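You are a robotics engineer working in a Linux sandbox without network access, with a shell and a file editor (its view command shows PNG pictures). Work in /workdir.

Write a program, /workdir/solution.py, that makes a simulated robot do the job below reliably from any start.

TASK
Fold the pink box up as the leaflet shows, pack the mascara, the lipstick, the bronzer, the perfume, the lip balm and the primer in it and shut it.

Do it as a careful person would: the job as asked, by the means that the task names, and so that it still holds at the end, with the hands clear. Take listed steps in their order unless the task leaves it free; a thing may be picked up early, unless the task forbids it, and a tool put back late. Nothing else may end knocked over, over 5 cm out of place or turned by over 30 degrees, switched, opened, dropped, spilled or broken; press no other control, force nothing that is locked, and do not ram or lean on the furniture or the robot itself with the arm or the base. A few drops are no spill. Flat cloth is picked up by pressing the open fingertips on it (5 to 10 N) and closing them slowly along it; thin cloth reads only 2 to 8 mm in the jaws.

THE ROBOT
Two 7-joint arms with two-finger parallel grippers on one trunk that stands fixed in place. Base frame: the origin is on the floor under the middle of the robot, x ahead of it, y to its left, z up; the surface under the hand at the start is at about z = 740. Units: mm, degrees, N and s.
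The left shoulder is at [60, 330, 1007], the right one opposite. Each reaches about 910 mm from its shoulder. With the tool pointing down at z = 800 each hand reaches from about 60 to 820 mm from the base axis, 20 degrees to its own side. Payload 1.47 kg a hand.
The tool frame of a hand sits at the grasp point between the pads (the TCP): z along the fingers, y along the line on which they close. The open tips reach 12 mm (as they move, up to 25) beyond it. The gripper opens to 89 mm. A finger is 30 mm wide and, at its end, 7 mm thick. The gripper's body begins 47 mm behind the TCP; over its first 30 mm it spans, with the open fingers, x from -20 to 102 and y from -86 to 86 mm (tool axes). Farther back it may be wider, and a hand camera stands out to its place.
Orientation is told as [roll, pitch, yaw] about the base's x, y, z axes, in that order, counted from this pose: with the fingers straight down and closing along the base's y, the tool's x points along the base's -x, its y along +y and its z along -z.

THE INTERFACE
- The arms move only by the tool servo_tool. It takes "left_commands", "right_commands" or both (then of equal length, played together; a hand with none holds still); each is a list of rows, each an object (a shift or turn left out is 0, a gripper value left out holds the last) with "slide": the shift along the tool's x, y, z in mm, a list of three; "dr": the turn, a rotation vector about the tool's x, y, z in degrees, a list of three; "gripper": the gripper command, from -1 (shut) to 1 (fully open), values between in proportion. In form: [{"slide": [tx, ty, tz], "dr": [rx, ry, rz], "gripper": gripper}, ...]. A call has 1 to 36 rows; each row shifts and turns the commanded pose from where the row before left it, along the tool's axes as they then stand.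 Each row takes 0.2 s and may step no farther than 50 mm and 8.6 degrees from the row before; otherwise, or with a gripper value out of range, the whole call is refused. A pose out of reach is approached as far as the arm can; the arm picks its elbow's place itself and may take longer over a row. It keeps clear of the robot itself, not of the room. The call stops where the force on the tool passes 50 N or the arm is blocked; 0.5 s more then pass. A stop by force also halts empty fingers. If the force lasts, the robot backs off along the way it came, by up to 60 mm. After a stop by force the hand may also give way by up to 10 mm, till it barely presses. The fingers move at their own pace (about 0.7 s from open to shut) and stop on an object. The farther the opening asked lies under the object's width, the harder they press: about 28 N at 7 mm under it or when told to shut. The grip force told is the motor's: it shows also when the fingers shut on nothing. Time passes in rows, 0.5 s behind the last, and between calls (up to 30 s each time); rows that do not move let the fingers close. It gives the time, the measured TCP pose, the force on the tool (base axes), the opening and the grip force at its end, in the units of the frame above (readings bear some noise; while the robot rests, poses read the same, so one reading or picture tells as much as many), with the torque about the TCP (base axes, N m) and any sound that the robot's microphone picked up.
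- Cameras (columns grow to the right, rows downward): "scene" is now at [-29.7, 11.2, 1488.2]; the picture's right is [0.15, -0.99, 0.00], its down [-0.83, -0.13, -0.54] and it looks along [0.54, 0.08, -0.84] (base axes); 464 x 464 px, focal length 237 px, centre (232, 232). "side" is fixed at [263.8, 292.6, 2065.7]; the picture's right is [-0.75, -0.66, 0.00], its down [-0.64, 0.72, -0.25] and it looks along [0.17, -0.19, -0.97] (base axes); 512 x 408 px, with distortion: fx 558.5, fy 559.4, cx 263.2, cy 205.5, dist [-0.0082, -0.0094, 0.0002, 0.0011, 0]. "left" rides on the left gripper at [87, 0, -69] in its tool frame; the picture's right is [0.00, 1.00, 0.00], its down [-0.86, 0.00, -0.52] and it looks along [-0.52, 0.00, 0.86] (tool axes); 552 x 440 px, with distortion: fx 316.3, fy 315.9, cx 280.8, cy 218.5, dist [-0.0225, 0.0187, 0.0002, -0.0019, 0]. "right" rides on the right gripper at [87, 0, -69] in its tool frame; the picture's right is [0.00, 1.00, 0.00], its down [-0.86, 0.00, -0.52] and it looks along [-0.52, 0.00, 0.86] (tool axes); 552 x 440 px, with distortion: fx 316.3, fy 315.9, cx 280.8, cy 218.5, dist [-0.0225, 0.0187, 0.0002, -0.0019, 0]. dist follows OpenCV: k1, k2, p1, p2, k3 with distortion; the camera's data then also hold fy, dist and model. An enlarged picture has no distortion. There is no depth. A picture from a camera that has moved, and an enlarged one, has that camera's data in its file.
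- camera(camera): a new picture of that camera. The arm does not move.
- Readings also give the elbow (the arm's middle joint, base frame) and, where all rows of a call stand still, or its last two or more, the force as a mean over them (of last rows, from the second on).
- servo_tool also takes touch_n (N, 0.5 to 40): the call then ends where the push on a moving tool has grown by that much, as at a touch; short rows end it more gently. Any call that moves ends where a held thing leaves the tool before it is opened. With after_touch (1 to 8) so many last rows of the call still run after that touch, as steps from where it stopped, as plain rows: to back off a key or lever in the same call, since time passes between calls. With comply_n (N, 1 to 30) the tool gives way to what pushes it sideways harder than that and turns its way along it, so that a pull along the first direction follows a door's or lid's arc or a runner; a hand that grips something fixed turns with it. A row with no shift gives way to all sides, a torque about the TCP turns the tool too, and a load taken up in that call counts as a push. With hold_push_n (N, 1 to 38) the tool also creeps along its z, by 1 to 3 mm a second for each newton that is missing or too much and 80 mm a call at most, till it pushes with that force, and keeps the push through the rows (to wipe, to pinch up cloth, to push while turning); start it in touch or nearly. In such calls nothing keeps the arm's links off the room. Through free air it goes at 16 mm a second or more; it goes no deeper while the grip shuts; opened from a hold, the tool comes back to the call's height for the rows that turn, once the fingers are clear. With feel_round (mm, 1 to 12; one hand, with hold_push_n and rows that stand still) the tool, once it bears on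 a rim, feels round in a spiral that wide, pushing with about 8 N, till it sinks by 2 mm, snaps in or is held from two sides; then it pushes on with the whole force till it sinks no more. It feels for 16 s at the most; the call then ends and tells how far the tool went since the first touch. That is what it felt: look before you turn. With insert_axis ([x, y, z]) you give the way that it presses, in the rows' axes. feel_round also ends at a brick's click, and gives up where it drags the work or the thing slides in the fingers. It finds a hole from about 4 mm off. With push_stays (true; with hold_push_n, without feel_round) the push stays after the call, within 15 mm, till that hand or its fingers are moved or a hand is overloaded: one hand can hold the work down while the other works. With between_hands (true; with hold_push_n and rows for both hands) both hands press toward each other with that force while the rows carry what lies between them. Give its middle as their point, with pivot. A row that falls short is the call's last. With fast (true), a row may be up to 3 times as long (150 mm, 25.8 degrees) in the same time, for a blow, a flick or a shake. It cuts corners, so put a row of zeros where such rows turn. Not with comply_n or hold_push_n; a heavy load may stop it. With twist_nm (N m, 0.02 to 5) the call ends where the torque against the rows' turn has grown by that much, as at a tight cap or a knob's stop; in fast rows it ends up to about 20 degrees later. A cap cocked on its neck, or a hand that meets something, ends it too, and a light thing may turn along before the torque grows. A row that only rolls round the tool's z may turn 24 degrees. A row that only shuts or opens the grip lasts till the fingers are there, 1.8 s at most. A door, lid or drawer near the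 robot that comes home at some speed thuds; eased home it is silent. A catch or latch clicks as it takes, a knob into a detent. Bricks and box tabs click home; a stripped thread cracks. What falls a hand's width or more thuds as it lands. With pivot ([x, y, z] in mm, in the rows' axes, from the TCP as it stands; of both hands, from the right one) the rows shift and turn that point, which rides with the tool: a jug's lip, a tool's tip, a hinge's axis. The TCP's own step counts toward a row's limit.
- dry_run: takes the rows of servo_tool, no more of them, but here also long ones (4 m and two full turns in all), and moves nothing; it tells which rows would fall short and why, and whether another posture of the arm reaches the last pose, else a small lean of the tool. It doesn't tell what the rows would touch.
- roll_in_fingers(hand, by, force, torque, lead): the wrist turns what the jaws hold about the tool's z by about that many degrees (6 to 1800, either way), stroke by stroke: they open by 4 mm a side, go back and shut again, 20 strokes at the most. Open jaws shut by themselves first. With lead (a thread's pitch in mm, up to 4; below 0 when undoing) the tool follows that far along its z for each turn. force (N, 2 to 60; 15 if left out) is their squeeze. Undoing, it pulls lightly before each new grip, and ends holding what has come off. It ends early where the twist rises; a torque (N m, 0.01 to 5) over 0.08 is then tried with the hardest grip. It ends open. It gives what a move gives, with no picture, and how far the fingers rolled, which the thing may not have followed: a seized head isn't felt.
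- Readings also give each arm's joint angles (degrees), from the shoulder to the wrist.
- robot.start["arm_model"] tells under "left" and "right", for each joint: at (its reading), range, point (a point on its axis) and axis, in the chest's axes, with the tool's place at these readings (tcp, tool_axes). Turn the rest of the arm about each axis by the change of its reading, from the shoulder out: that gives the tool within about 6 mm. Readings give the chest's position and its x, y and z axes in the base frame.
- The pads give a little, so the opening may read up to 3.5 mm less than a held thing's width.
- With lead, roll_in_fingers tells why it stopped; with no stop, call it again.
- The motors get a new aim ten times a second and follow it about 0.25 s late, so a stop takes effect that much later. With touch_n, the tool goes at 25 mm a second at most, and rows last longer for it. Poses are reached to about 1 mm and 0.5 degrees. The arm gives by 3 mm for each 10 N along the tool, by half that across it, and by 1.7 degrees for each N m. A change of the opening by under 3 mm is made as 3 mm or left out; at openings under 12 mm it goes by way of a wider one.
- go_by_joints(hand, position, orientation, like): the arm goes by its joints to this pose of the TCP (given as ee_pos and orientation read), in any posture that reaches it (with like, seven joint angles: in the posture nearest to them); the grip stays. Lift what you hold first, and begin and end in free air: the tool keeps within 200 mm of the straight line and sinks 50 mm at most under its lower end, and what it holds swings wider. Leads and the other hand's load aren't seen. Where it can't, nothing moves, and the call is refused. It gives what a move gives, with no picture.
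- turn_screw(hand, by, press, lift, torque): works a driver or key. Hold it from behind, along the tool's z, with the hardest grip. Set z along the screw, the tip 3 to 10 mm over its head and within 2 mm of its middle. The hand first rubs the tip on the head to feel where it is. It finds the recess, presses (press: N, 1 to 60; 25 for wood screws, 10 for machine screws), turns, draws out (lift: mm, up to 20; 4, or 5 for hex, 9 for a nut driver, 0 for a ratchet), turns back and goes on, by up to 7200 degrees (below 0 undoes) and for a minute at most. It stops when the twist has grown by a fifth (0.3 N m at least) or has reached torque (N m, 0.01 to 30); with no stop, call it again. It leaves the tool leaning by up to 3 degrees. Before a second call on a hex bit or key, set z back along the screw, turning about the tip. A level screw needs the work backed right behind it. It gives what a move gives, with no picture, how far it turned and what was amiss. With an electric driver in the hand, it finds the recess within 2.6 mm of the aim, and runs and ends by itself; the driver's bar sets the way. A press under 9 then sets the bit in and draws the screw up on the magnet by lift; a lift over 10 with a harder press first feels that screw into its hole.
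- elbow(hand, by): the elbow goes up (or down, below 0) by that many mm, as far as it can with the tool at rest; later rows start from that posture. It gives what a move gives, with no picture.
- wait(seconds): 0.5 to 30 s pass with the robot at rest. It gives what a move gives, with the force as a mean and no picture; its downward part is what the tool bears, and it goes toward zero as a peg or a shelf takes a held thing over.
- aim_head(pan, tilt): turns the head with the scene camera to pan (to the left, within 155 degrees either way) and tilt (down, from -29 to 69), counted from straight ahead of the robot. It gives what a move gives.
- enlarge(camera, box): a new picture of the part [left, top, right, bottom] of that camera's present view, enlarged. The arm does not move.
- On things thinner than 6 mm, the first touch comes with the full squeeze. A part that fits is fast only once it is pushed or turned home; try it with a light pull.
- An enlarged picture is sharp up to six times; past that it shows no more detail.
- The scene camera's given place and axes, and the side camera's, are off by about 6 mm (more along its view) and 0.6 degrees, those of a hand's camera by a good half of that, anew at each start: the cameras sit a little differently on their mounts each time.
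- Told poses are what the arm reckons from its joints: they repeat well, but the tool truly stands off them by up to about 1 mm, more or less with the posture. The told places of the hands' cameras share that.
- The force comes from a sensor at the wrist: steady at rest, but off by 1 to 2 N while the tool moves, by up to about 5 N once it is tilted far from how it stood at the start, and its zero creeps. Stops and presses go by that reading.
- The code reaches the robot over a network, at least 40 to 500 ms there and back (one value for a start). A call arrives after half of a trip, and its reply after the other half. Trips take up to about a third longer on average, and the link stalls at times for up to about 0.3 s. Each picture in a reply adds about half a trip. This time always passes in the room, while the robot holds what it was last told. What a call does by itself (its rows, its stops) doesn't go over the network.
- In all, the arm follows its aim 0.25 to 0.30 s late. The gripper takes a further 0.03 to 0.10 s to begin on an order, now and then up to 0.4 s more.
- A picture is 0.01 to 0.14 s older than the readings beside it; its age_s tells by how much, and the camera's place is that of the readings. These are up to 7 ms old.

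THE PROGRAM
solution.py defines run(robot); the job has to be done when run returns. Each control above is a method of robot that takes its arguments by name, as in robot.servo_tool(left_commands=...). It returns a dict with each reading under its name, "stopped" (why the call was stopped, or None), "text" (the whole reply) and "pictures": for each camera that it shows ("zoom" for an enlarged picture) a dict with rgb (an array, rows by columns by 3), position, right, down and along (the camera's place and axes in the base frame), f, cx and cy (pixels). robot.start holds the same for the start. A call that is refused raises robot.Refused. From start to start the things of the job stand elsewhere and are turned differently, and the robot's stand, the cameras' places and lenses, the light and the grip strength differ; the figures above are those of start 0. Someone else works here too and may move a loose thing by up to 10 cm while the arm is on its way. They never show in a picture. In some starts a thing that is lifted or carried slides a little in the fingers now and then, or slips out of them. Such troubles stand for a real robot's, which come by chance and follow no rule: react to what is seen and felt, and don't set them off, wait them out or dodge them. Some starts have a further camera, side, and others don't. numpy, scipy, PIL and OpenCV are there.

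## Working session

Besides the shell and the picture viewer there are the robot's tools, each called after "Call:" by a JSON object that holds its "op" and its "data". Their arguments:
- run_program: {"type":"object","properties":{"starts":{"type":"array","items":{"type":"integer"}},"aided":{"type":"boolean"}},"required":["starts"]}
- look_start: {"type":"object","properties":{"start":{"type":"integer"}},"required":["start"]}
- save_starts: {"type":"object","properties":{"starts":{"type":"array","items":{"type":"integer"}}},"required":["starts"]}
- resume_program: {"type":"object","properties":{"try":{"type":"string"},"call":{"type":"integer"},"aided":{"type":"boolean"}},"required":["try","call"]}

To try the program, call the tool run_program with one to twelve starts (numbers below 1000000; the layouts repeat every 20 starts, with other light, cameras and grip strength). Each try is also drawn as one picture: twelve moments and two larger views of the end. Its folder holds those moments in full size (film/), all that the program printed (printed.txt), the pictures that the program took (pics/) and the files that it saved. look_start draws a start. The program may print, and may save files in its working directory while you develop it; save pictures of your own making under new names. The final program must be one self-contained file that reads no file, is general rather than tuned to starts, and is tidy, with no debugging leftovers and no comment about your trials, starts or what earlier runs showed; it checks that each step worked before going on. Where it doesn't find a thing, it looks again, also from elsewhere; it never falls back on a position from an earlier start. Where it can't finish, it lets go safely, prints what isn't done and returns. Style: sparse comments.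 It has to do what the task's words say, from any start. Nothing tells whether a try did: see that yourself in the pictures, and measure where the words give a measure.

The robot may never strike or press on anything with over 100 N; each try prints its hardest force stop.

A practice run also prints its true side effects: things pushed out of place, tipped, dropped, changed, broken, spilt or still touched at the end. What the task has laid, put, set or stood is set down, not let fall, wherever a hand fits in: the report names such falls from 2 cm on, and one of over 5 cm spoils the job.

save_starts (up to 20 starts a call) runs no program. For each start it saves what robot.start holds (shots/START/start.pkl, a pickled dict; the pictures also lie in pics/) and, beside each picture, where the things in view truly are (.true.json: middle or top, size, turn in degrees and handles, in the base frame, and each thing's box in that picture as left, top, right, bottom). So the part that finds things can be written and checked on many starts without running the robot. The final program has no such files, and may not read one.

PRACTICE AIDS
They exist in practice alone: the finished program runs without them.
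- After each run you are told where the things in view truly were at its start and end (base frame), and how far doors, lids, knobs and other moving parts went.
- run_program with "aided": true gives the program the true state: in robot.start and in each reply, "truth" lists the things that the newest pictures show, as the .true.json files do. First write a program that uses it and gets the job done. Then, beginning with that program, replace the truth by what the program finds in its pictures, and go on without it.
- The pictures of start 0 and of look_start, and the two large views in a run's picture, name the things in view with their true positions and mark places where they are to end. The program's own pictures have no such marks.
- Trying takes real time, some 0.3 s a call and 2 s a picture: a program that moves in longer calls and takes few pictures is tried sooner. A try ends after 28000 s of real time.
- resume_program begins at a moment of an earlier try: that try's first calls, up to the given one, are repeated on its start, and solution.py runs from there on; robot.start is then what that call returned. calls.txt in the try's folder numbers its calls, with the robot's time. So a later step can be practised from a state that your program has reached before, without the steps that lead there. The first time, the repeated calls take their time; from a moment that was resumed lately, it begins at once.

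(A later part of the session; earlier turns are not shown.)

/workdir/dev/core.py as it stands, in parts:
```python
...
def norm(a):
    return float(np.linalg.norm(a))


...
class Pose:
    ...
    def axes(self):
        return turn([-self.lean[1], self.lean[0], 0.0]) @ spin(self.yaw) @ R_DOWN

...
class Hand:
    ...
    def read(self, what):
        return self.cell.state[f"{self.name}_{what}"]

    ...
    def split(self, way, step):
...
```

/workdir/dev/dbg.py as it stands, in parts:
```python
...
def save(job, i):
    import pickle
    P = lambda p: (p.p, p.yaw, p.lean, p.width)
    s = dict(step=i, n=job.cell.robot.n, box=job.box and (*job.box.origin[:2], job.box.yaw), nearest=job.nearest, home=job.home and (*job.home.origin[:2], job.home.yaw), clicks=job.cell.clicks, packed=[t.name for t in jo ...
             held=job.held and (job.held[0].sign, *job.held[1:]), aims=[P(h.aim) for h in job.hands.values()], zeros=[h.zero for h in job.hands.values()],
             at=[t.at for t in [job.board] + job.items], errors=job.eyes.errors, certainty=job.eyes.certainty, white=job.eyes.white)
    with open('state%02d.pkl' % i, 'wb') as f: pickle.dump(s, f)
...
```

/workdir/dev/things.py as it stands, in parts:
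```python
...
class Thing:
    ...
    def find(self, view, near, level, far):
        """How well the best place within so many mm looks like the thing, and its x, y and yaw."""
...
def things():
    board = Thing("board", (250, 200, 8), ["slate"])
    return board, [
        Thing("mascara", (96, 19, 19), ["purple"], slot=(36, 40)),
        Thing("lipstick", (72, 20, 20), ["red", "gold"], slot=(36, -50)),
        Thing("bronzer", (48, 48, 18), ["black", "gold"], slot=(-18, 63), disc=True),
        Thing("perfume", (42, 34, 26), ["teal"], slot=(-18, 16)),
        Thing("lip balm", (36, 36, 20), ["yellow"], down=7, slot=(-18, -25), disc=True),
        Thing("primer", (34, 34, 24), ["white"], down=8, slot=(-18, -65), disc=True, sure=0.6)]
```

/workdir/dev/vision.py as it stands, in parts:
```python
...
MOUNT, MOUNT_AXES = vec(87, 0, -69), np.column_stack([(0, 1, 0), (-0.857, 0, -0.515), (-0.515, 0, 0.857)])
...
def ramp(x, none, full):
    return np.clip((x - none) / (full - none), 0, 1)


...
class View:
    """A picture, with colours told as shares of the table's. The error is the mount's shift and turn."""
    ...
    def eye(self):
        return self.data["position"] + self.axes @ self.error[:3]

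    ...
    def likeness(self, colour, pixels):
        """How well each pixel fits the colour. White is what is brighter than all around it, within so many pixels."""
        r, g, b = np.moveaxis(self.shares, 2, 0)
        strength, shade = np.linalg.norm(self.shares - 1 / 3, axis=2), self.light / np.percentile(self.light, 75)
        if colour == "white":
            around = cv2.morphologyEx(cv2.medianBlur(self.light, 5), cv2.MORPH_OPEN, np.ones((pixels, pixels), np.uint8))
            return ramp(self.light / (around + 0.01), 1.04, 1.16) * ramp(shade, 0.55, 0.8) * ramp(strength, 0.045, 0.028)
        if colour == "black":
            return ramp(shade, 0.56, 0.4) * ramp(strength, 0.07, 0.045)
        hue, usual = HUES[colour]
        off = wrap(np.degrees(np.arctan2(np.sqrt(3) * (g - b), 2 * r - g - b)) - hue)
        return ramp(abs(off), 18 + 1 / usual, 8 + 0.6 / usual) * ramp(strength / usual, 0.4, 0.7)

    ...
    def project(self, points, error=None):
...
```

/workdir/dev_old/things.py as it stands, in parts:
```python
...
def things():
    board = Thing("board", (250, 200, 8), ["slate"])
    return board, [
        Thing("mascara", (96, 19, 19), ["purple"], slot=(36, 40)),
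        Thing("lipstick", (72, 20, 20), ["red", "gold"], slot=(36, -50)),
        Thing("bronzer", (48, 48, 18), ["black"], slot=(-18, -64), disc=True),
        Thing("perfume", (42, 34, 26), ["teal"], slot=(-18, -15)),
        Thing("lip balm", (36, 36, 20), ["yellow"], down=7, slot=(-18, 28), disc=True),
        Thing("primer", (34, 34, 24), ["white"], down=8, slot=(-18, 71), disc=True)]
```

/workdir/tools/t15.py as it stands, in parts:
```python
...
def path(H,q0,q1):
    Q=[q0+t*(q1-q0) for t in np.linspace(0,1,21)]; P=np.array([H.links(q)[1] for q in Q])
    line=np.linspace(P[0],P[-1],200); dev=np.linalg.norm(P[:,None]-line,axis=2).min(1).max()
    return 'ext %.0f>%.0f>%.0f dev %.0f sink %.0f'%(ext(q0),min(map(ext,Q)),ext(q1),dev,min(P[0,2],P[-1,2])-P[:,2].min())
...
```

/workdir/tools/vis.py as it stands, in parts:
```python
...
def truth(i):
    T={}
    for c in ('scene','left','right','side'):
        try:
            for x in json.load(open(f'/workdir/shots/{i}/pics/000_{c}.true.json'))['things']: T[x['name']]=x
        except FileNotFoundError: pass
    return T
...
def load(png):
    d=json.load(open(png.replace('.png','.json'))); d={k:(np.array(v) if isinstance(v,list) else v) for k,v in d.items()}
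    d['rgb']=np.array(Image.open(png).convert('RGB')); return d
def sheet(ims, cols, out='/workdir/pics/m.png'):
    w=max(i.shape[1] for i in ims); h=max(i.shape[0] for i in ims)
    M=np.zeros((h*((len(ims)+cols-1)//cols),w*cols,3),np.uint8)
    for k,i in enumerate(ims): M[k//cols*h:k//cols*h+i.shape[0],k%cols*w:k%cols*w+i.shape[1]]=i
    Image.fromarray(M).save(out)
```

```bash
cd /workdir && cat tools/arms.py; cat dev/main.py; sed -n 478,606p dev/fold.py; ls dev/e15.py; head -40 dev/e15.py; ls shots | tr '\n' ' '
```

```text
exec(open('/workdir/tools/vis.py').read())
def fk(m,q):
    R=np.eye(3); t=np.zeros(3); out=[]
    for a,p,d in zip(m['axis'],m['point'],np.array(q)-m['at']):
        a,p=np.array(a),np.array(p); out.append((R@p+t+(0,0,1007),R@a))
        r=turn(a*d); t=t+R@(p-r@p); R=R@r
    return out
m=pickle.load(open('/workdir/shots/5/start.pkl','rb'))['arm_model']['right']
for run in sys.argv[1:]:
    A=np.loadtxt(run+'/arms.txt'); ext=[]
    for r in A:
        e,a=fk(m,r[26:33])[3]; ext.append(e[1]-110*a[1]-45*np.sqrt(1-a[1]**2))
    ext=np.array(ext); k=1+ext[1:].argmin()
    print(run[5:],'first %.0f min %.0f at n=%d'%(ext[0],ext[k],A[k,0]),A[k,17:20],A[k,26:29],'L',A[:,10:17].min(0).round(),A[:,10:17].max(0).round(),'R',A[:,26:33].min(0).round(),A[:,26:33].max(0).round())


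def run(robot):
    robot = Proxy(robot)  #D
    job = Job(robot)
    steps = job.steps()
    if STATE: restore(job, STATE)  #D
    for i, (_, step) in enumerate(steps):
        if STATE and i < STATE['step']: continue  #D
        save(job, i); log('STEP', i, _, 'n=%d t=%.0f' % (robot.n, job.cell.state['clock']))  #D
        if i > LAST: return  #D
        trouble = job.attempt(step)
        if trouble:
            job.attempt(job.withdraw, 1)
            print(f"Not done, as {trouble}: {', '.join(what for what, _ in steps[i:])}.")
            return
    print("The box is folded, packed and shut.")
    def level(self, at):
        """The height of what lies under this place."""
        for frame, half, level in ((self.box, (71, 101), CARD), (Frame(*self.board.at), (125, 100), self.board.height)):
            if (abs(frame.local(vec(*at[:2], 0))[:2]) < half).all():
                return level
        return 0.0

    def spot(self, item, view, near, far):
        score, at = item.find(view, near, self.level(near), far)
        if far > 30:
            score, at = item.find(view, at, self.level(at), 16)
        told(self, item, score, at, 'spot %d' % far)  #D
        return at if score > item.sure and at[0] > min(self.nearest, self.board.at[0] - 160) else None

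    def locate(self, item):
        """Look for the thing from above the board, then the box, then around them; note the others on the way."""
        board = self.board.at[:2]
        for near in (board, self.box.origin[:2], board + (-110, 60), board + (0, -170), board + (130, 60)):
            self.reach_out(self.lookout(near))
            view = self.eyes.view("right")
            for other in self.items:
                at = self.spot(other, view, near, 220) if other is item or other not in self.packed else None
                if at is not None:
                    other.at = at
            if item.at is not None:
                return
        raise Failed(f"the {item.name} is not to be seen")

    def room(self, item, at, yaw, spare):
        """How far the other things and the box's walls stay from the thing and from the fingers beside it."""
        rings = [other.at[:2] + other.outline(other.at[2]) for other in self.items if other is not item and other.at is not None]
        rings.append(np.array([self.box.world(q)[:2] for q in both_sides([(-63.5, 100), (67, 100)])]))
        points = np.vstack([ring + t * (np.roll(ring, 1, 0) - ring) for ring in rings for t in np.arange(0, 1, len(ring) / 120)])
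        points = abs((points - at[:2]) @ spin(yaw)[:2, :2])
        body = np.linalg.norm(points, axis=1) - item.across / 2 if item.disc else (points - (item.along / 2, item.across / 2)).max(1)
        return min(body.min(), (points - (FACE, (item.across + spare) / 2 + 13)).max(1).min())

    def grasp(self, item, z):
        """The pose over the thing, turned and opened so that the fingers have room."""
        yaws = range(-240, -59, 10) if item.disc else [-150 + wrap(2 * (item.at[2] - 90 * (item.along < item.across) + 150)) / 2]
        yaw = max(yaws, key=lambda yaw: min(10.0, self.room(item, item.at, yaw, 26)) - abs(yaw + 130) / 50)
        spare = np.clip(20 + 2 * self.room(item, item.at, yaw, 26), 9, 26)
        return WORLD.pose((*item.at[:2], z), yaw, item.across, lean=PITCH * vec(cos(yaw), sin(yaw))).opened(item.across + spare)

    def slot(self, item):
        """The free place in the box that is nearest to the one meant for the thing."""
        def merit(q):
            return min(4.0, self.room(item, self.box.world(q), self.box.yaw - 90, 7)) - norm(q - item.slot) / 30
        rough = max(grid((-42, -72), (47, 81), 4, 0)[..., :2].reshape(-1, 2), key=merit)
        return max(grid(rough - 3, rough + 4, 1, 0)[..., :2].reshape(-1, 2), key=merit)

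    def inside(self, item):
        return item.at is not None and (abs(self.box.local(vec(*item.at[:2], 0))[:2]) < (51, 86)).all()

    def sight(self, item):
        """Hover over the thing and find it again from there."""
        for _ in range(4):
            if item.at is None:
                self.locate(item)
            self.reach_out(self.grasp(item, 95))
            last, item.at = item.at, self.spot(item, self.eyes.view("right"), item.at, 30)
            if item.at is not None and norm(item.at[:2] - last[:2]) < 12:
                return
        raise Failed(f"the {item.name} does not show clearly")

    def pack(self, item):
        hand, shut = self.right, item.across - 9
        def over_box(place, z, opening=shut):
            return self.box.pose((*place, z), -90, item.across, lean=(0, -PITCH)).opened(opening)
        def carry(*way, **options):
            stopped = hand.move(*way, carrying=True, **options)
            if hand.read("grip_width") < shut + 2.5:
                raise Failed(f"the {item.name} is not in the fingers")
            return stopped
        self.guesses = []
        self.bring_home(70.0)
        self.sight(item)
        if self.inside(item) and self.room(item, item.at, self.grasp(item, 0).yaw, 9) < 0:
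            return self.packed.append(item)
        level, down, up = self.level(item.at), self.grasp(item, self.level(item.at) + 7), self.grasp(item, 64).opened(shut)
        try:
            self.travel(hand, down, 65)
            carry(*[down.opened(shut)] * 3)
            log(item.name, 'grip', hand.read('grip_width'), hand.read('gripper_force'))  #D
            way = [] if self.inside(item) else [over_box((-5, -170), 66)]
            if carry(up, up, *way, *[over_box(self.slot(item), 66)] * 2, step=25.0):
                raise Failed(f"the {item.name} met something on its way")
            _, views = self.look()
            held = self.box.local(hand.pose.tip())
            score, at = item.find(views[2], hand.pose.tip(), held[2] - 7, 24)
            astray = (self.box.local(vec(*at[:2], 0)) - held)[:2] * (0, score > LIKE)
            told(self, item, score, at, 'held %s' % (self.box.local(vec(*at[:2], 0)) - held)[:2])  #D
            place = self.slot(item)
            carry(*[over_box(place - astray, 60)] * 2, step=10.0)
            hand.tare()
            carry(over_box(place - astray, CARD + 3), step=5.0, touch_n=3)
            show(self, hand, 'down')  #D
            if hand.pose.tip()[2] > TABLE + CARD + 17:
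                carry(over_box(place, 66), over_box((-5, -170), 66), up, up, step=25.0)
                raise Failed(f"the {item.name} does not go down into its place")
        except Failed:
            item.at = None
            if hand.read("grip_width") > shut + 2.5 and hand.aim.width == shut:
                hand.tare()
                hand.shift((TABLE + level + 3 - hand.pose.tip()[2]) * UP, step=5.0, touch_n=3)
            raise
        hand.move(*[hand.aim.opened(item.across + 7)] * 2)
        hand.move(hand.aim.shifted(20 * UP), *[over_box(place, 95, item.across + 7)] * 2, step=15.0)
        item.at = self.spot(item, self.eyes.view("right"), self.box.world(place), 30)
        if item.at is not None: log('    placed', self.box.local(vec(*item.at[:2], 0))[:2], place)  #D
        hand.move(over_box((-5, -170), 95, item.across + 7))
        if not self.inside(item):
            raise Failed(f"the {item.name} is not in the box")
        self.packed.append(item)

    def count(self):
        """Go over the box once more, and pack what does not show in it."""
        self.reach_out(self.lookout(self.box.origin))
        _, views = self.look()
        for item in self.items:
            item.at = self.spot(item, views[2], self.box.origin, 100)
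            if not self.inside(item):
                item.at, self.packed = None, [other for other in self.packed if other is not item]
        for item in self.items:
            if item not in self.packed:
                self.pack(item)

    # Shutting

dev/e15.py

ITEMS = {"mascara": (19, 90, 19, (36, 40)), "lipstick": (20, 90, 20, (36, -50)), "bronzer": (48, None, 18, (-18, -64)),
         "perfume": (42, 0, 26, (-18, -15)), "lip balm": (36, None, 20, (-18, 28)), "primer": (34, None, 24, (-18, 71))}
PITCH = 14.0
WORLD = Frame(0, 0, 0)

def pack(job, name, xy, yaw):
    width, across, height, slot = ITEMS[name]
    R = job.right
    psi = -150 + wrap(2 * ((yaw + across - 90 if across is not None else yaw) + 150)) / 2
    grasp = WORLD.pose((*xy, 8 + 7), psi, width, lean=(PITCH * cos(psi), PITCH * sin(psi)))
    job.travel(R, grasp.opened(width + 26), 85)
    R.move(*[grasp.opened(width - 9)] * 2)
    log(name, 'grip', R.read('grip_width'), R.read('gripper_force'))
    place = job.box.pose((*slot, CARD + 7), -90, width, lean=(0, -PITCH)).opened(width - 9)
    up = lambda p, z: p.shifted(UP * z)
    gate = job.box.pose((-5, -215, 70), -90, width, lean=(0, -PITCH)).opened(width - 9)
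    log(R.move(up(R.aim, 55), up(R.aim, 55), gate, up(place, 60), up(place, 60), up(place, 55), step=25.0, carrying=True))
    R.tare()
    log(R.move(up(place, -4), step=5.0, touch_n=3, carrying=True))
    log('down', job.box.local(R.pose.p) - job.box.local(place.p), R.force)
    R.move(*[R.aim.opened(width + 7)] * 2)
    R.move(up(R.aim, 20), up(R.aim, 65), up(R.aim, 65), step=15.0)
    R.move(gate.opened(width + 7))


def shut(job, robot):
    L, R = job.left, job.right
    def corner(u, z, yaw=180, lean=0):
        across = abs(cos(yaw))
        size = FACE * across + PAD * np.sqrt(1 - across ** 2)
        return job.box.pose((u + size * cos(lean), 10, z - size * sin(lean)), yaw, lean=(lean, 0))
    def on_lid(b, r):
        return vec(71.5 + r * cos(b) + 1.5 * sin(b), 44 + r * sin(b) - 1.5 * cos(b))
    def straddle(b, width=86.0, back=73.5):
        slope = 180 - b
        drop = (45.5 + 1.5 * sin(slope) - 37) * cos(slope) - (back - 72) * sin(slope)
        lean = slope + np.degrees(np.arcsin(drop / width))
        return job.box.pose((back, 10, 37), 270, width, 1, (lean, 0))
    def bumper(u):
0 1 10 11 12 13 14 15 16 17 18 19 2 3 4 5 6 7 8 9 
```

```bash
cd /workdir && python3 - <<'E'
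import glob, os
from PIL import Image, ImageDraw
for s in ('5111','5718','6008'):
    r='runs/082_start'+s
    calls=[l.split() for l in open(r+'/calls.txt') if l[0].isdigit()]
    J=[int(c[0]) for c in calls if c[3]=='go_by_joints']
    print(s,J)
    pics=sorted(glob.glob(r+'/pics/*.png'), key=lambda f:int(os.path.basename(f).split('_')[0]))
    shots=[int(c[0]) for c in calls if c[3] in('camera','enlarge')]
    P=dict(zip(shots,pics[len(pics)-len(shots):]))
    fs=[(j,P[min(x for x in shots if x>j)]) for j in J[2:]]
    M=Image.new('RGB',(5*320,255*((len(fs)+4)//5)))
    for i,(j,f) in enumerate(fs):
        M.paste(Image.open(f).convert('RGB').resize((320,255)),(320*(i%5),255*(i//5)))
        ImageDraw.Draw(M).text((320*(i%5)+3,255*(i//5)+3),f'{s} call {j}',fill=(255,0,0))
    M.save(f'pics/hov{s}.png')
ims=[Image.open(f'pics/hov{s}.png') for s in ('5718','6008')]
M=Image.new('RGB',(1600,sum(i.height for i in ims))); y=0
for i in ims: M.paste(i,(0,y)); y+=i.height
M.save('pics/hov.png')
E
```

```text
5111 [1, 2, 290, 294, 308, 312, 329, 347, 364, 381, 398, 415]
5718 [1, 2, 299, 303, 318, 322, 339, 356, 371, 375, 392, 409, 426, 443]
6008 [1, 2, 305, 309, 326, 343, 347, 364, 381, 397, 401, 405, 422, 439, 454, 458, 475]
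```

View /workdir/pics/hov.png

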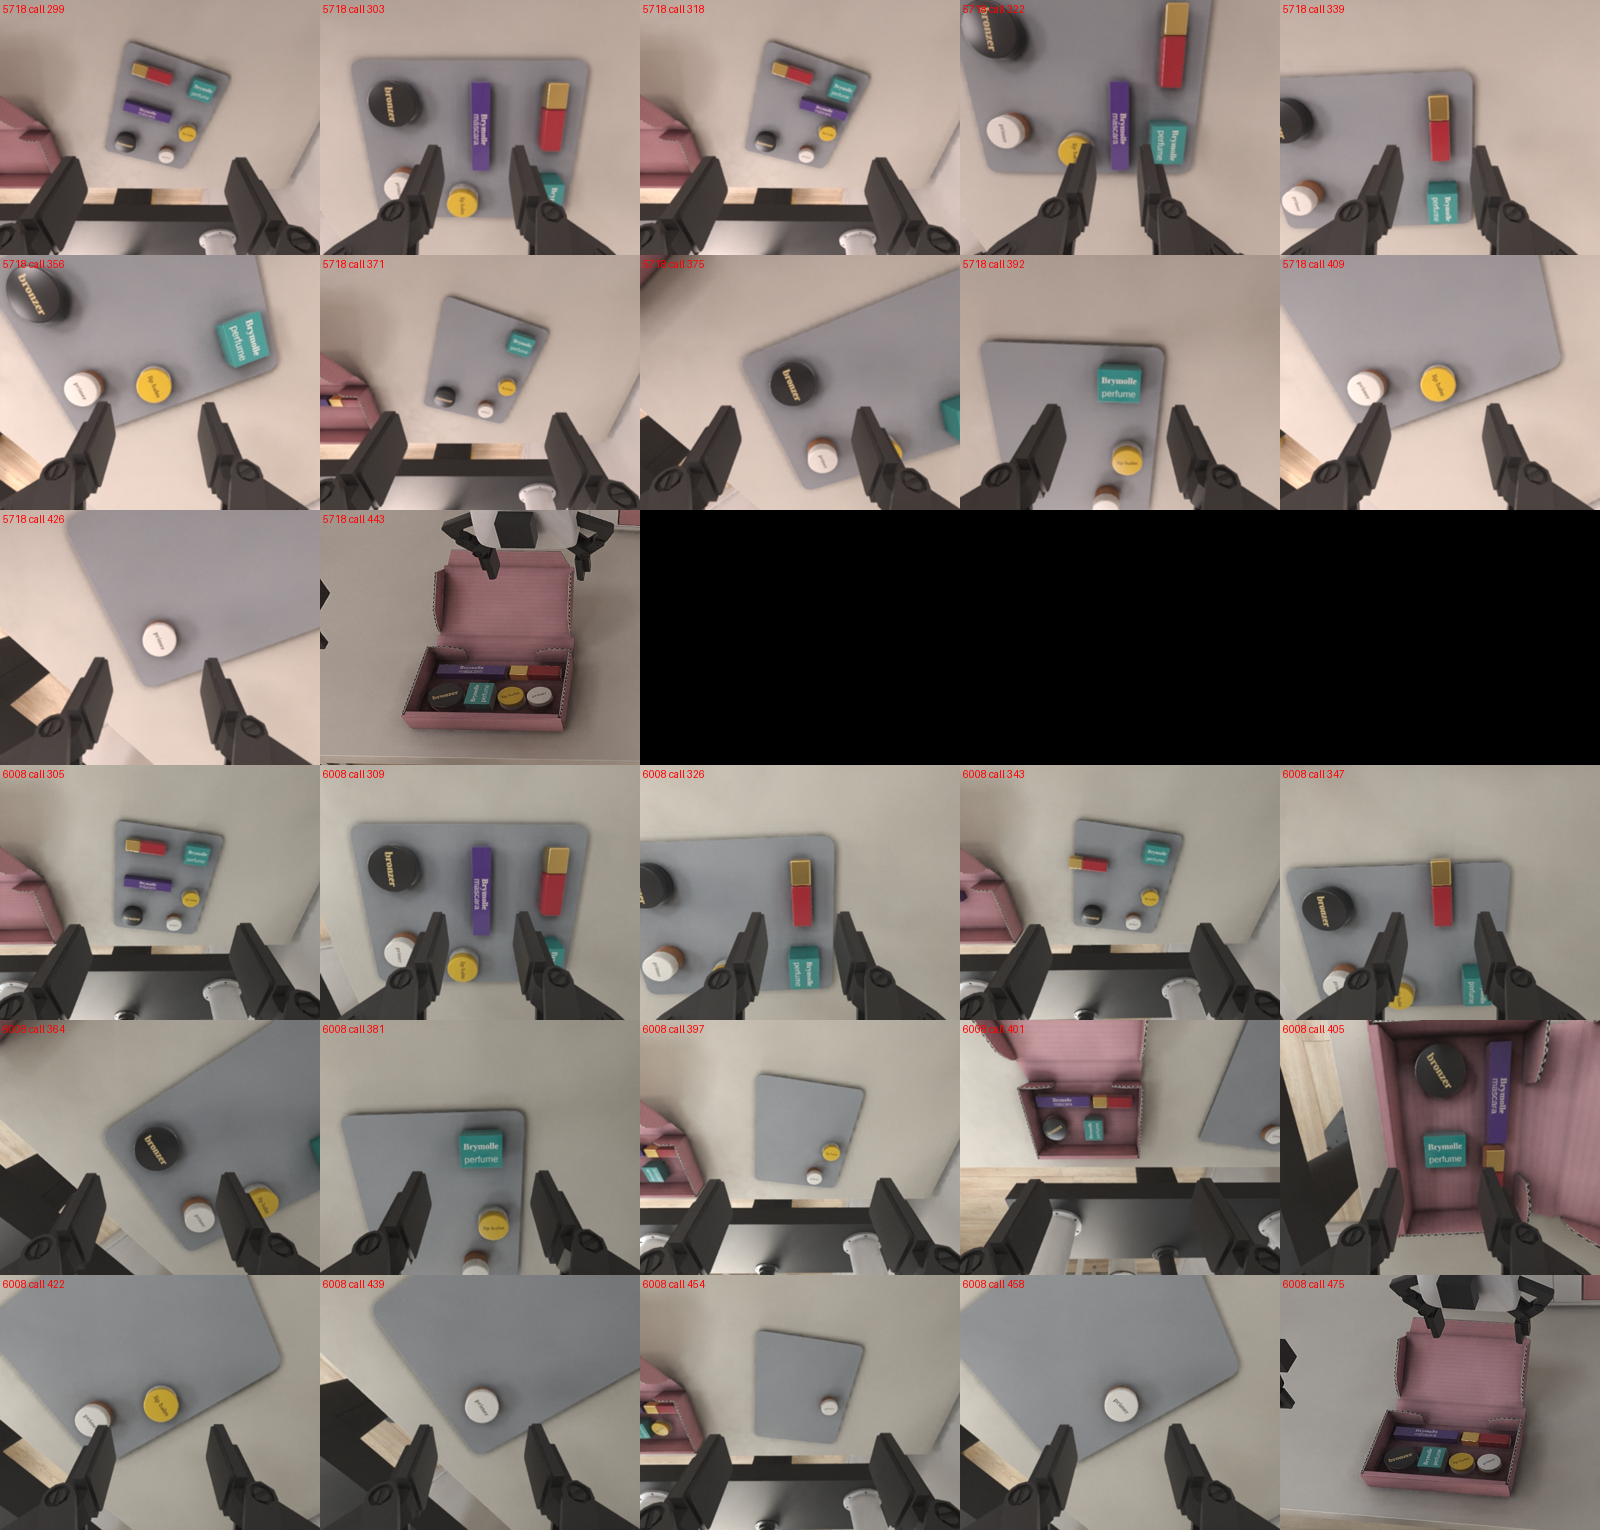

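```bash
cd /workdir && cat tools/vis.py; ls runs/082_start5718/pics | head -8; ls shots/18 shots/18/pics; python3 -c "
import json
d=json.load(open('shots/18/pics/000_right.true.json')); print(type(d)); print(d if isinstance(d,dict) else d[:3])" | cut -c1-700; ls -d runs/0[678]* | tr '\n' ' '; nproc
```

```text
import sys, json, pickle, time, numpy as np, cv2
from PIL import Image
src=open('/workdir/dev/core.py').read()+open('/workdir/dev/vision.py').read()+open('/workdir/dev/things.py').read()
exec(src)
np.set_printoptions(precision=1, suppress=True, linewidth=220)
class Fake:
    def __init__(s,start): s.start=s.state=start; s.robot=s
def truth(i):
    T={}
    for c in ('scene','left','right','side'):
        try:
            for x in json.load(open(f'/workdir/shots/{i}/pics/000_{c}.true.json'))['things']: T[x['name']]=x
        except FileNotFoundError: pass
    return T
def true_yaw(T):
    b=T['pink box']; return b['yaw']+90
def draw(view, shape, edges=None, s=2):
    im=np.clip(view.rgb*170,0,255).astype(np.uint8); im=cv2.resize(im,None,fx=s,fy=s,interpolation=cv2.INTER_CUBIC)
    for _,o,R,t in faces(shape,view.eye):
        ring=o@R.T+t
        ring=(ring[:, None] + np.linspace(0, 1, 6, endpoint=False)[:, None] * (np.roll(ring, -1, 0) - ring)[:, None]).reshape(-1,3)
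        if view.depth(ring).min()>20: cv2.polylines(im,[np.round(((view.project(ring)+.5)*s-.5)*16).astype(np.int32)],True,(0,0,255),1,cv2.LINE_AA,4)
    if edges:
        m=view.misses(edges,unfold(shape),view.error)
        for q,e in zip(edges[2],m): cv2.circle(im,tuple(np.round((q+.5)*s-.5).astype(int)),2,(0,200,0) if abs(e)<1.5 else (255,0,0),-1)
    return im
def load(png):
    d=json.load(open(png.replace('.png','.json'))); d={k:(np.array(v) if isinstance(v,list) else v) for k,v in d.items()}
    d['rgb']=np.array(Image.open(png).convert('RGB')); return d
def sheet(ims, cols, out='/workdir/pics/m.png'):
    w=max(i.shape[1] for i in ims); h=max(i.shape[0] for i in ims)
    M=np.zeros((h*((len(ims)+cols-1)//cols),w*cols,3),np.uint8)
    for k,i in enumerate(ims): M[k//cols*h:k//cols*h+i.shape[0],k%cols*w:k%cols*w+i.shape[1]]=i
    Image.fromarray(M).save(out)
000_left.json
000_left.png
000_right.json
000_right.png
000_scene.json
000_scene.png
000_side.json
000_side.png
shots/18:
pics
start.pkl

shots/18/pics:
000_left.json
000_left.png
000_left.true.json
000_right.json
000_right.png
000_right.true.json
000_scene.json
000_scene.png
000_scene.true.json
000_side.json
000_side.png
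000_side.true.json
<class 'dict'>
{'time_s': 0.0, 'things': [{'name': 'pink box', 'centre': [549.0, 172.0, 741.0], 'size': [203.0, 143.0, 3.0], 'yaw': -109.0, 'tilt': 0, 'foot_top_z': [740.0, 743.0], 'box': [534, 173, 560, 209]}, {'name': 'mascara', 'centre': [568.0, -104.0, 757.0], 'size': [96.0, 19.0, 19.0], 'yaw': -108.0, 'tilt': 0, 'foot_top_z': [748.0, 767.0], 'box': [375, 171, 461, 214]}, {'name': 'pink box inside', 'top': [551.0, 172.0, 743.0], 'size': [176.0, 106.0], 'yaw': -109.0}, {'name': 'lipstick', 'centre': [644.0, -116.0, 758.0], 'size': [72.0, 20.0, 20.0], 'yaw': -108.0, 'tilt': 0, 'foot_top_z': [748.0, 768.0], 'box': [367, 229, 426, 263]}, {'name': 'bronzer', 'centre': [490.0, -52.0, 757.0], 'size': [48.0, 4
runs/060_start0 runs/060_start12 runs/060_start19 runs/060_start3 runs/061_start3 runs/062_start3 runs/063_start3 runs/064_start3 runs/065_start3 runs/066_start3 runs/067_start3 runs/068_start3 runs/069_start3 runs/070_start3 runs/071_start3 runs/072_start0 runs/072_start1 runs/072_start2 runs/072_start4 runs/072_start5 runs/072_start6 runs/072_start7 runs/072_start8 runs/073_start5 runs/074_start10 runs/074_start12 runs/074_start13 runs/074_start15 runs/074_start17 runs/074_start19 runs/074_start5 runs/074_start9 runs/075_start30 runs/075_start31 runs/075_start33 runs/075_start34 runs/075_start35 runs/075_start36 runs/075_start37 runs/075_start38 runs/076_start1049 runs/076_start1152 runs/076_start1259 runs/076_start140 runs/076_start241 runs/076_start342 runs/076_start443 runs/076_start544 runs/076_start645 runs/076_start746 runs/076_start847 runs/076_start948 runs/077_start1259 runs/077_start342 runs/077_start443 runs/077_start645 runs/077_start746 runs/077_start948 runs/078_start443 runs/079_start645 runs/080_start2010 runs/080_start2111 runs/080_start2213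 runs/080_start2314 runs/080_start2415 runs/080_start2516 runs/080_start443 runs/080_start948 runs/081_start3001 runs/081_start3104 runs/081_start3207 runs/081_start3309 runs/081_start3417 runs/082_start5010 runs/082_start5111 runs/082_start5213 runs/082_start5314 runs/082_start5415 runs/082_start5516 runs/082_start5617 runs/082_start5718 runs/082_start5800 runs/082_start5905 runs/082_start6008 runs/082_start6112 runs/083_start5905 runs/084_start5905 2
```

```bash
cd /workdir && cat > tools/t16.py <<'E'
exec(open('/workdir/tools/vis.py').read())
import glob, os
out=[]; seen=set()
for r in sorted(glob.glob('/workdir/runs/0[78]*'), reverse=True):
    s=int(r.split('start')[1])
    if s in seen or not os.path.exists(r+'/calls.txt'): continue
    calls=[l.split() for l in open(r+'/calls.txt') if l[0].isdigit()]
    J=[int(c[0]) for c in calls if c[3]=='go_by_joints']
    if len(J)<4 or r[-13:].startswith('084') or '084_' in r: continue
    pics=sorted(glob.glob(r+'/pics/*.png'), key=lambda f:int(os.path.basename(f).split('_')[0]))
    shots=[int(c[0]) for c in calls if c[3] in('camera','enlarge')]
    if len(pics)<len(shots) or not os.path.exists(r+'/pics/000_right.png'): continue
    P=dict(zip(shots,pics[len(pics)-len(shots):]))
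    T=truth(s%20); first=load(r+'/pics/000_right.png'); white=View('right',first).white
    views=[]
    for j in J[2:]:
        later=[x for x in shots if x>j]
        if later and 'right' in P[later[0]]: views.append(P[later[0]])
    seen.add(s); out.append((s,white,views,{n:np.array(T[n]['centre']) for n in ('mascara','lipstick','bronzer','perfume','lip balm','primer','small work board') if n in T}))
pickle.dump(out,open('/workdir/pics/lookouts.pkl','wb')); print(len(out),[len(o[3]) for o in out])
E
python3 tools/t16.py
cat > tools/t17.py <<'E'
exec(open('/workdir/tools/vis.py').read())
D=pickle.load(open('/workdir/pics/lookouts.pkl','rb'))
board,items=things()
names=sys.argv[1].split(',') if len(sys.argv)>1 else [i.name for i in items]
for it in items:
    if it.name not in names: continue
    rows=[]
    for s,white,views,T in D:
        d=load(views[0]); d['opening']=89.0; v=View('right',d,white)
        if it.name not in T: continue
        own=it.find(v,T[it.name],8,8)[0]
        riv=max((it.find(v,T[o.name],8,30)[0],o.name) for o in items if o is not it and o.name in T)
        rows.append((own-riv[0],s,own,*riv))
    rows.sort()
    print(it.name,'own min %.2f'%min(r[2] for r in rows),'rival max %.2f'%max(r[3] for r in rows),' | '.join('%d %.2f/%.2f %s'%r[1:] for r in rows[:6]))
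E
time python3 tools/t17.py
```

```text
46 [7, 7, 7, 7, 7, 7, 6, 7, 6, 6, 7, 6, 7, 6, 6, 7, 6, 6, 7, 6, 7, 7, 7, 7, 7, 6, 7, 7, 7, 7, 7, 7, 6, 7, 6, 6, 7, 6, 7, 7, 7, 7, 7, 6, 7, 6]
mascara own min 0.73 rival max 0.49 36 0.77/0.45 lip balm | 13 0.80/0.48 lip balm | 5516 0.78/0.44 lip balm | 5010 0.76/0.41 lip balm | 17 0.82/0.47 lip balm | 5905 0.84/0.46 lipstick
lipstick own min 0.60 rival max 0.67 645 0.79/0.67 mascara | 30 0.60/0.32 lip balm | 5 0.80/0.52 mascara | 2010 0.62/0.32 lip balm | 5010 0.63/0.32 lip balm | 2213 0.74/0.38 primer
bronzer own min 0.57 rival max 0.62 36 0.62/0.62 lip balm | 31 0.58/0.57 lip balm | 140 0.59/0.56 lip balm | 5718 0.57/0.54 lip balm | 5617 0.61/0.58 lip balm | 13 0.65/0.61 lip balm
perfume own min 0.83 rival max 0.00 847 0.83/0.00 primer | 5617 0.83/0.00 primer | 2314 0.83/0.00 primer | 36 0.83/0.00 mascara | 12 0.84/0.00 lip balm | 17 0.84/0.00 lip balm
lip balm own min 0.72 rival max 0.75 2213 0.75/0.75 primer | 1049 0.72/0.27 lipstick | 5 0.78/0.25 lipstick | 5516 0.77/0.21 lipstick | 5213 0.79/0.23 lipstick | 12 0.85/0.28 lipstick
primer own min 0.71 rival max 0.55 5213 0.80/0.55 lipstick | 1049 0.81/0.55 perfume | 847 0.73/0.45 mascara | 1259 0.71/0.38 bronzer | 9 0.87/0.54 perfume | 2213 0.83/0.50 lipstick
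real	1m10.366s
user	1m10.171s
sys	0m0.252s
```

```bash
cd /workdir && cat > tools/t18.py <<'E'
exec(open('/workdir/tools/vis.py').read())
D={d[0]:d for d in pickle.load(open('/workdir/pics/lookouts.pkl','rb'))}
ims=[]
for s in map(int,sys.argv[1:]):
    _,white,views,T=D[s]; d=load(views[0]); d['opening']=89.0; v=View('right',d,white)
    c=v.project(T['small work board']).astype(int); sl=np.s_[max(0,c[1]-125):c[1]+125,max(0,c[0]-125):c[0]+125]
    im=d['rgb'][sl].copy(); cv2.putText(im,str(s),(2,14),0,0.5,(255,0,0)); ims.append(im)
    for col in ('black','gold','yellow'):
        ims.append(np.dstack([np.uint8(255*v.likeness(col,31))[sl]]*3))
sheet(ims,8)
E
python3 tools/t18.py 36 31 140 5718 2213 645 5 13
```

```text
Traceback (most recent call last):
  File "/workdir/tools/t18.py", line 6, in <module>
    c=v.project(T['small work board']).astype(int); sl=np.s_[max(0,c[1]-125):c[1]+125,max(0,c[0]-125):c[0]+125]
                ~^^^^^^^^^^^^^^^^^^^^
KeyError: 'small work board'
```

View /workdir/pics/m.png

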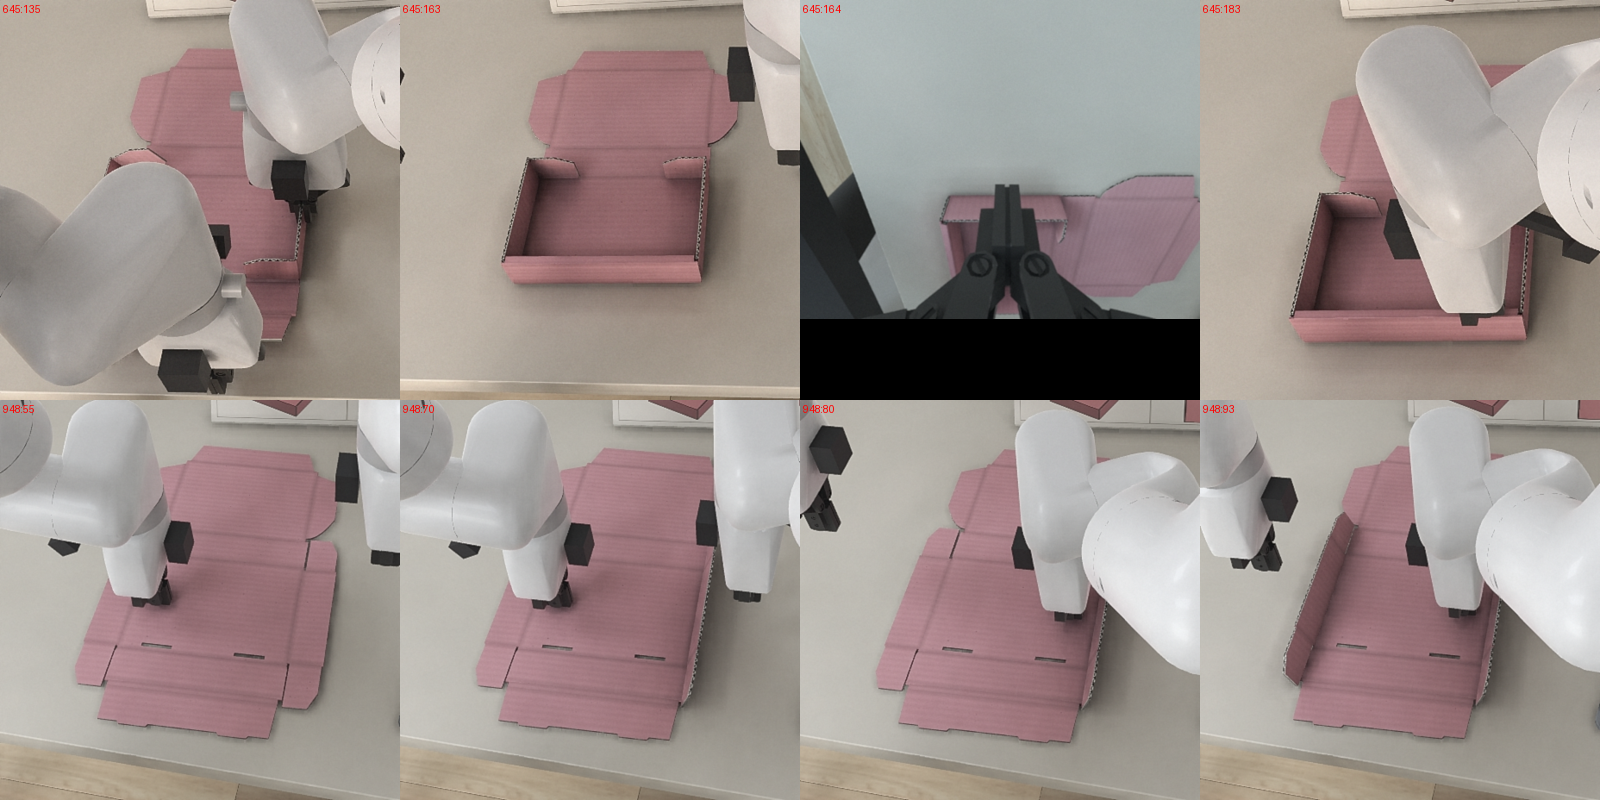

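```bash
cd /workdir && sed -i "s/T\['small work board'\]/np.mean(list(T.values()),0)/" tools/t18.py && python3 tools/t18.py 36 31 140 5718 2213 645 5 13
```

```text
(no output)
```

View /workdir/pics/m.png

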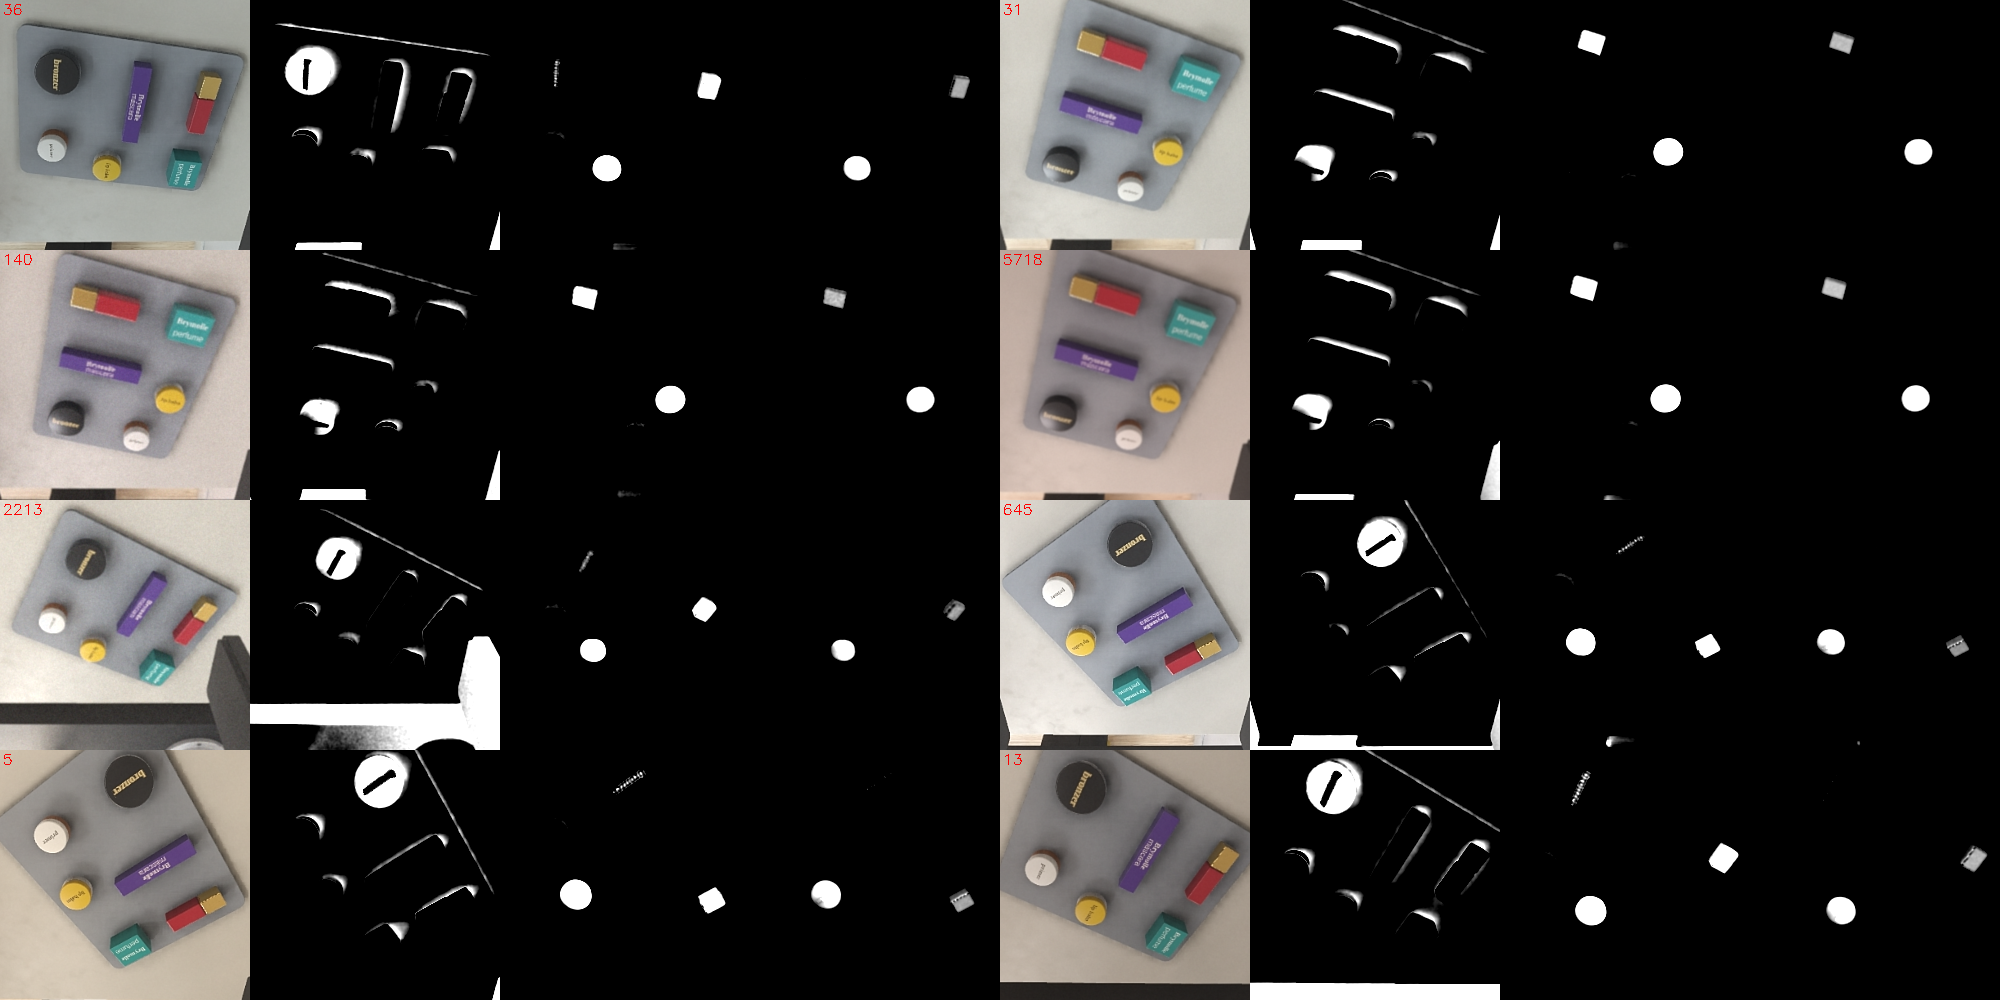

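```bash
cd /workdir && cp -r dev dev_v3 && python3 - <<'E'
p='dev/vision.py'; s=open(p).read()
old='''            return ramp(shade, 0.56, 0.4) * ramp(strength, 0.07, 0.045)
'''
new='''            dark = np.float32(ramp(shade, 0.56, 0.4) * ramp(strength, 0.07, 0.045))
            return cv2.morphologyEx(dark, cv2.MORPH_CLOSE, np.ones((pixels // 12 * 2 + 1,) * 2, np.uint8))
'''
assert old in s; s=s.replace(old,new)
old='''White is what is brighter than all around it, within so many pixels."""'''
assert old in s
s=s.replace(old,'''White is brighter than all within so many pixels; black covers its lettering."""')
open(p,'w').write(s)
E
python3 - <<'E'
p='/workdir/dev/vision.py'; s=open(p).read()
old='''            return ramp(shade, 0.56, 0.4) * ramp(strength, 0.07, 0.045)
'''
new='''            dark = np.float32(ramp(shade, 0.56, 0.4) * ramp(strength, 0.07, 0.045))
            return cv2.morphologyEx(dark, cv2.MORPH_CLOSE, np.ones((pixels // 12 * 2 + 1,) * 2, np.uint8))
'''
if old in s: s=s.replace(old,new)
s=s.replace('White is what is brighter than all around it, within so many pixels.','White is brighter than all within so many pixels; black covers its lettering.')
open(p,'w').write(s)
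p='/workdir/dev/things.py'; s=open(p).read()
s=s.replace('["black", "gold"]','["black"]'); open(p,'w').write(s)
E
diff -r dev dev_v3; cat > tools/t19.py <<'E'
import sys
DEV=sys.argv[1]
exec(open('/workdir/tools/vis.py').read().replace('/dev/','/'+DEV+'/'))
D=pickle.load(open('/workdir/pics/lookouts.pkl','rb'))
board,items=things(); it=items[2]; A=[];B=[];G=[]
for s,white,views,T in D:
    d=load(views[0]); d['opening']=89.0; v=View('right',d,white)
    mid=np.mean(list(T.values()),0)
    sc,at=it.find(v,mid,8,220); sc,at=it.find(v,at,8,16)
    riv=max((it.find(v,T[o.name],8,8)[0],o.name) for o in items if o is not it and o.name in T)
    A.append((s,sc,norm(at[:2]-T['bronzer'][:2]),riv[0]))
    for f in views[1:5]:
        d=load(f); d['opening']=74.0; v=View('right',d,white)
        ax=np.array(d['position'])-v.axes@(MOUNT@MOUNT_AXES)
        if norm(ax[:2]-T['bronzer'][:2])<15:
            sc,at=it.find(v,T['bronzer'],8,30); B.append((s,sc,*(at[:2]-T['bronzer'][:2]))); break
A=np.array(A);B=np.array(B)
np.set_printoptions(precision=2)
print('lookout own',np.percentile(A[:,1],[0,10,50,100]),'err',np.percentile(A[:,2],[50,90,100]),'rival',np.percentile(A[:,3],[50,90,100]), A[A[:,2]>6])
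print('hover',len(B),np.percentile(B[:,1],[0,10,50,100]),'err mean',B[:,2:].mean(0),'abs',np.percentile(np.linalg.norm(B[:,2:],axis=1),[50,90,100]))
E
python3 tools/t19.py dev_v3 & python3 tools/t19.py dev > /tmp/new.txt; wait; echo NEW; cat /tmp/new.txt
```

```text
diff -r dev/things.py dev_v3/things.py
55c55
<         Thing("bronzer", (48, 48, 18), ["black"], slot=(-18, 63), disc=True),
---
>         Thing("bronzer", (48, 48, 18), ["black", "gold"], slot=(-18, 63), disc=True),
diff -r dev/vision.py dev_v3/vision.py
109c109
<         """How well each pixel fits the colour. White is brighter than all within so many pixels; black covers its lettering."""
---
>         """How well each pixel fits the colour. White is what is brighter than all around it, within so many pixels."""
116,117c116
<             dark = np.float32(ramp(shade, 0.56, 0.4) * ramp(strength, 0.07, 0.045))
<             return cv2.morphologyEx(dark, cv2.MORPH_CLOSE, np.ones((pixels // 12 * 2 + 1,) * 2, np.uint8))
---
>             return ramp(shade, 0.56, 0.4) * ramp(strength, 0.07, 0.045)
lookout own [0.57 0.61 0.69 0.75] err [  5.75  10.76 142.09] rival [0.56 0.59 0.62] [[6112.      0.69    9.06    0.56]
 [5718.      0.57    8.22    0.54]
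 [5617.      0.61    6.59    0.58]
 [5314.      0.72    9.54    0.54]
 [5010.      0.74    7.12    0.57]
 [2314.      0.7    12.26    0.56]
 [2213.      0.75    6.35    0.53]
 [2111.      0.63   11.82    0.54]
 [ 746.      0.73    7.93    0.54]
 [ 342.      0.66   10.55    0.53]
 [1259.      0.73    6.46    0.6 ]
 [ 241.      0.66    9.22    0.55]
 [  38.      0.63    7.8     0.54]
 [  37.      0.63   10.97    0.55]
 [  36.      0.62  142.09    0.62]
 [  34.      0.71    9.78    0.55]
 [  33.      0.74    6.81    0.54]
 [  31.      0.58    6.16    0.57]
 [  17.      0.68    8.47    0.56]
 [  12.      0.57  139.38    0.57]]
hover 40 [0.55 0.7  0.76 0.8 ] err mean [ 1.45 -0.11] abs [2.98 6.05 6.8 ]
NEW
lookout own [0.62 0.68 0.78 0.84] err [ 5.66  9.55 12.26] rival [0.12 0.18 0.21] [[6112.      0.8     9.06    0.21]
 [5718.      0.62    8.22    0.15]
 [5617.      0.66    6.59    0.13]
 [5314.      0.81    9.32    0.07]
 [5010.      0.83    7.12    0.16]
 [2314.      0.79   12.26    0.11]
 [2213.      0.83    6.35    0.07]
 [2111.      0.69   11.82    0.13]
 [ 746.      0.83    7.93    0.07]
 [ 342.      0.73   10.55    0.08]
 [1259.      0.82    6.46    0.19]
 [ 241.      0.73    9.22    0.07]
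 [  38.      0.68    7.8     0.1 ]
 [  37.      0.69   10.97    0.14]
 [  34.      0.8     9.78    0.07]
 [  33.      0.82    6.81    0.08]
 [  31.      0.63    6.16    0.17]
 [  17.      0.77    8.47    0.09]]
hover 40 [0.61 0.77 0.84 0.86] err mean [ 1.48 -0.09] abs [2.98 6.02 6.8 ]  File "<stdin>", line 10
    s=s.replace(old,'''White is brighter than all within so many pixels; black covers its lettering."""')
                    ^
SyntaxError: unterminated triple-quoted string literal (detected at line 11)
```

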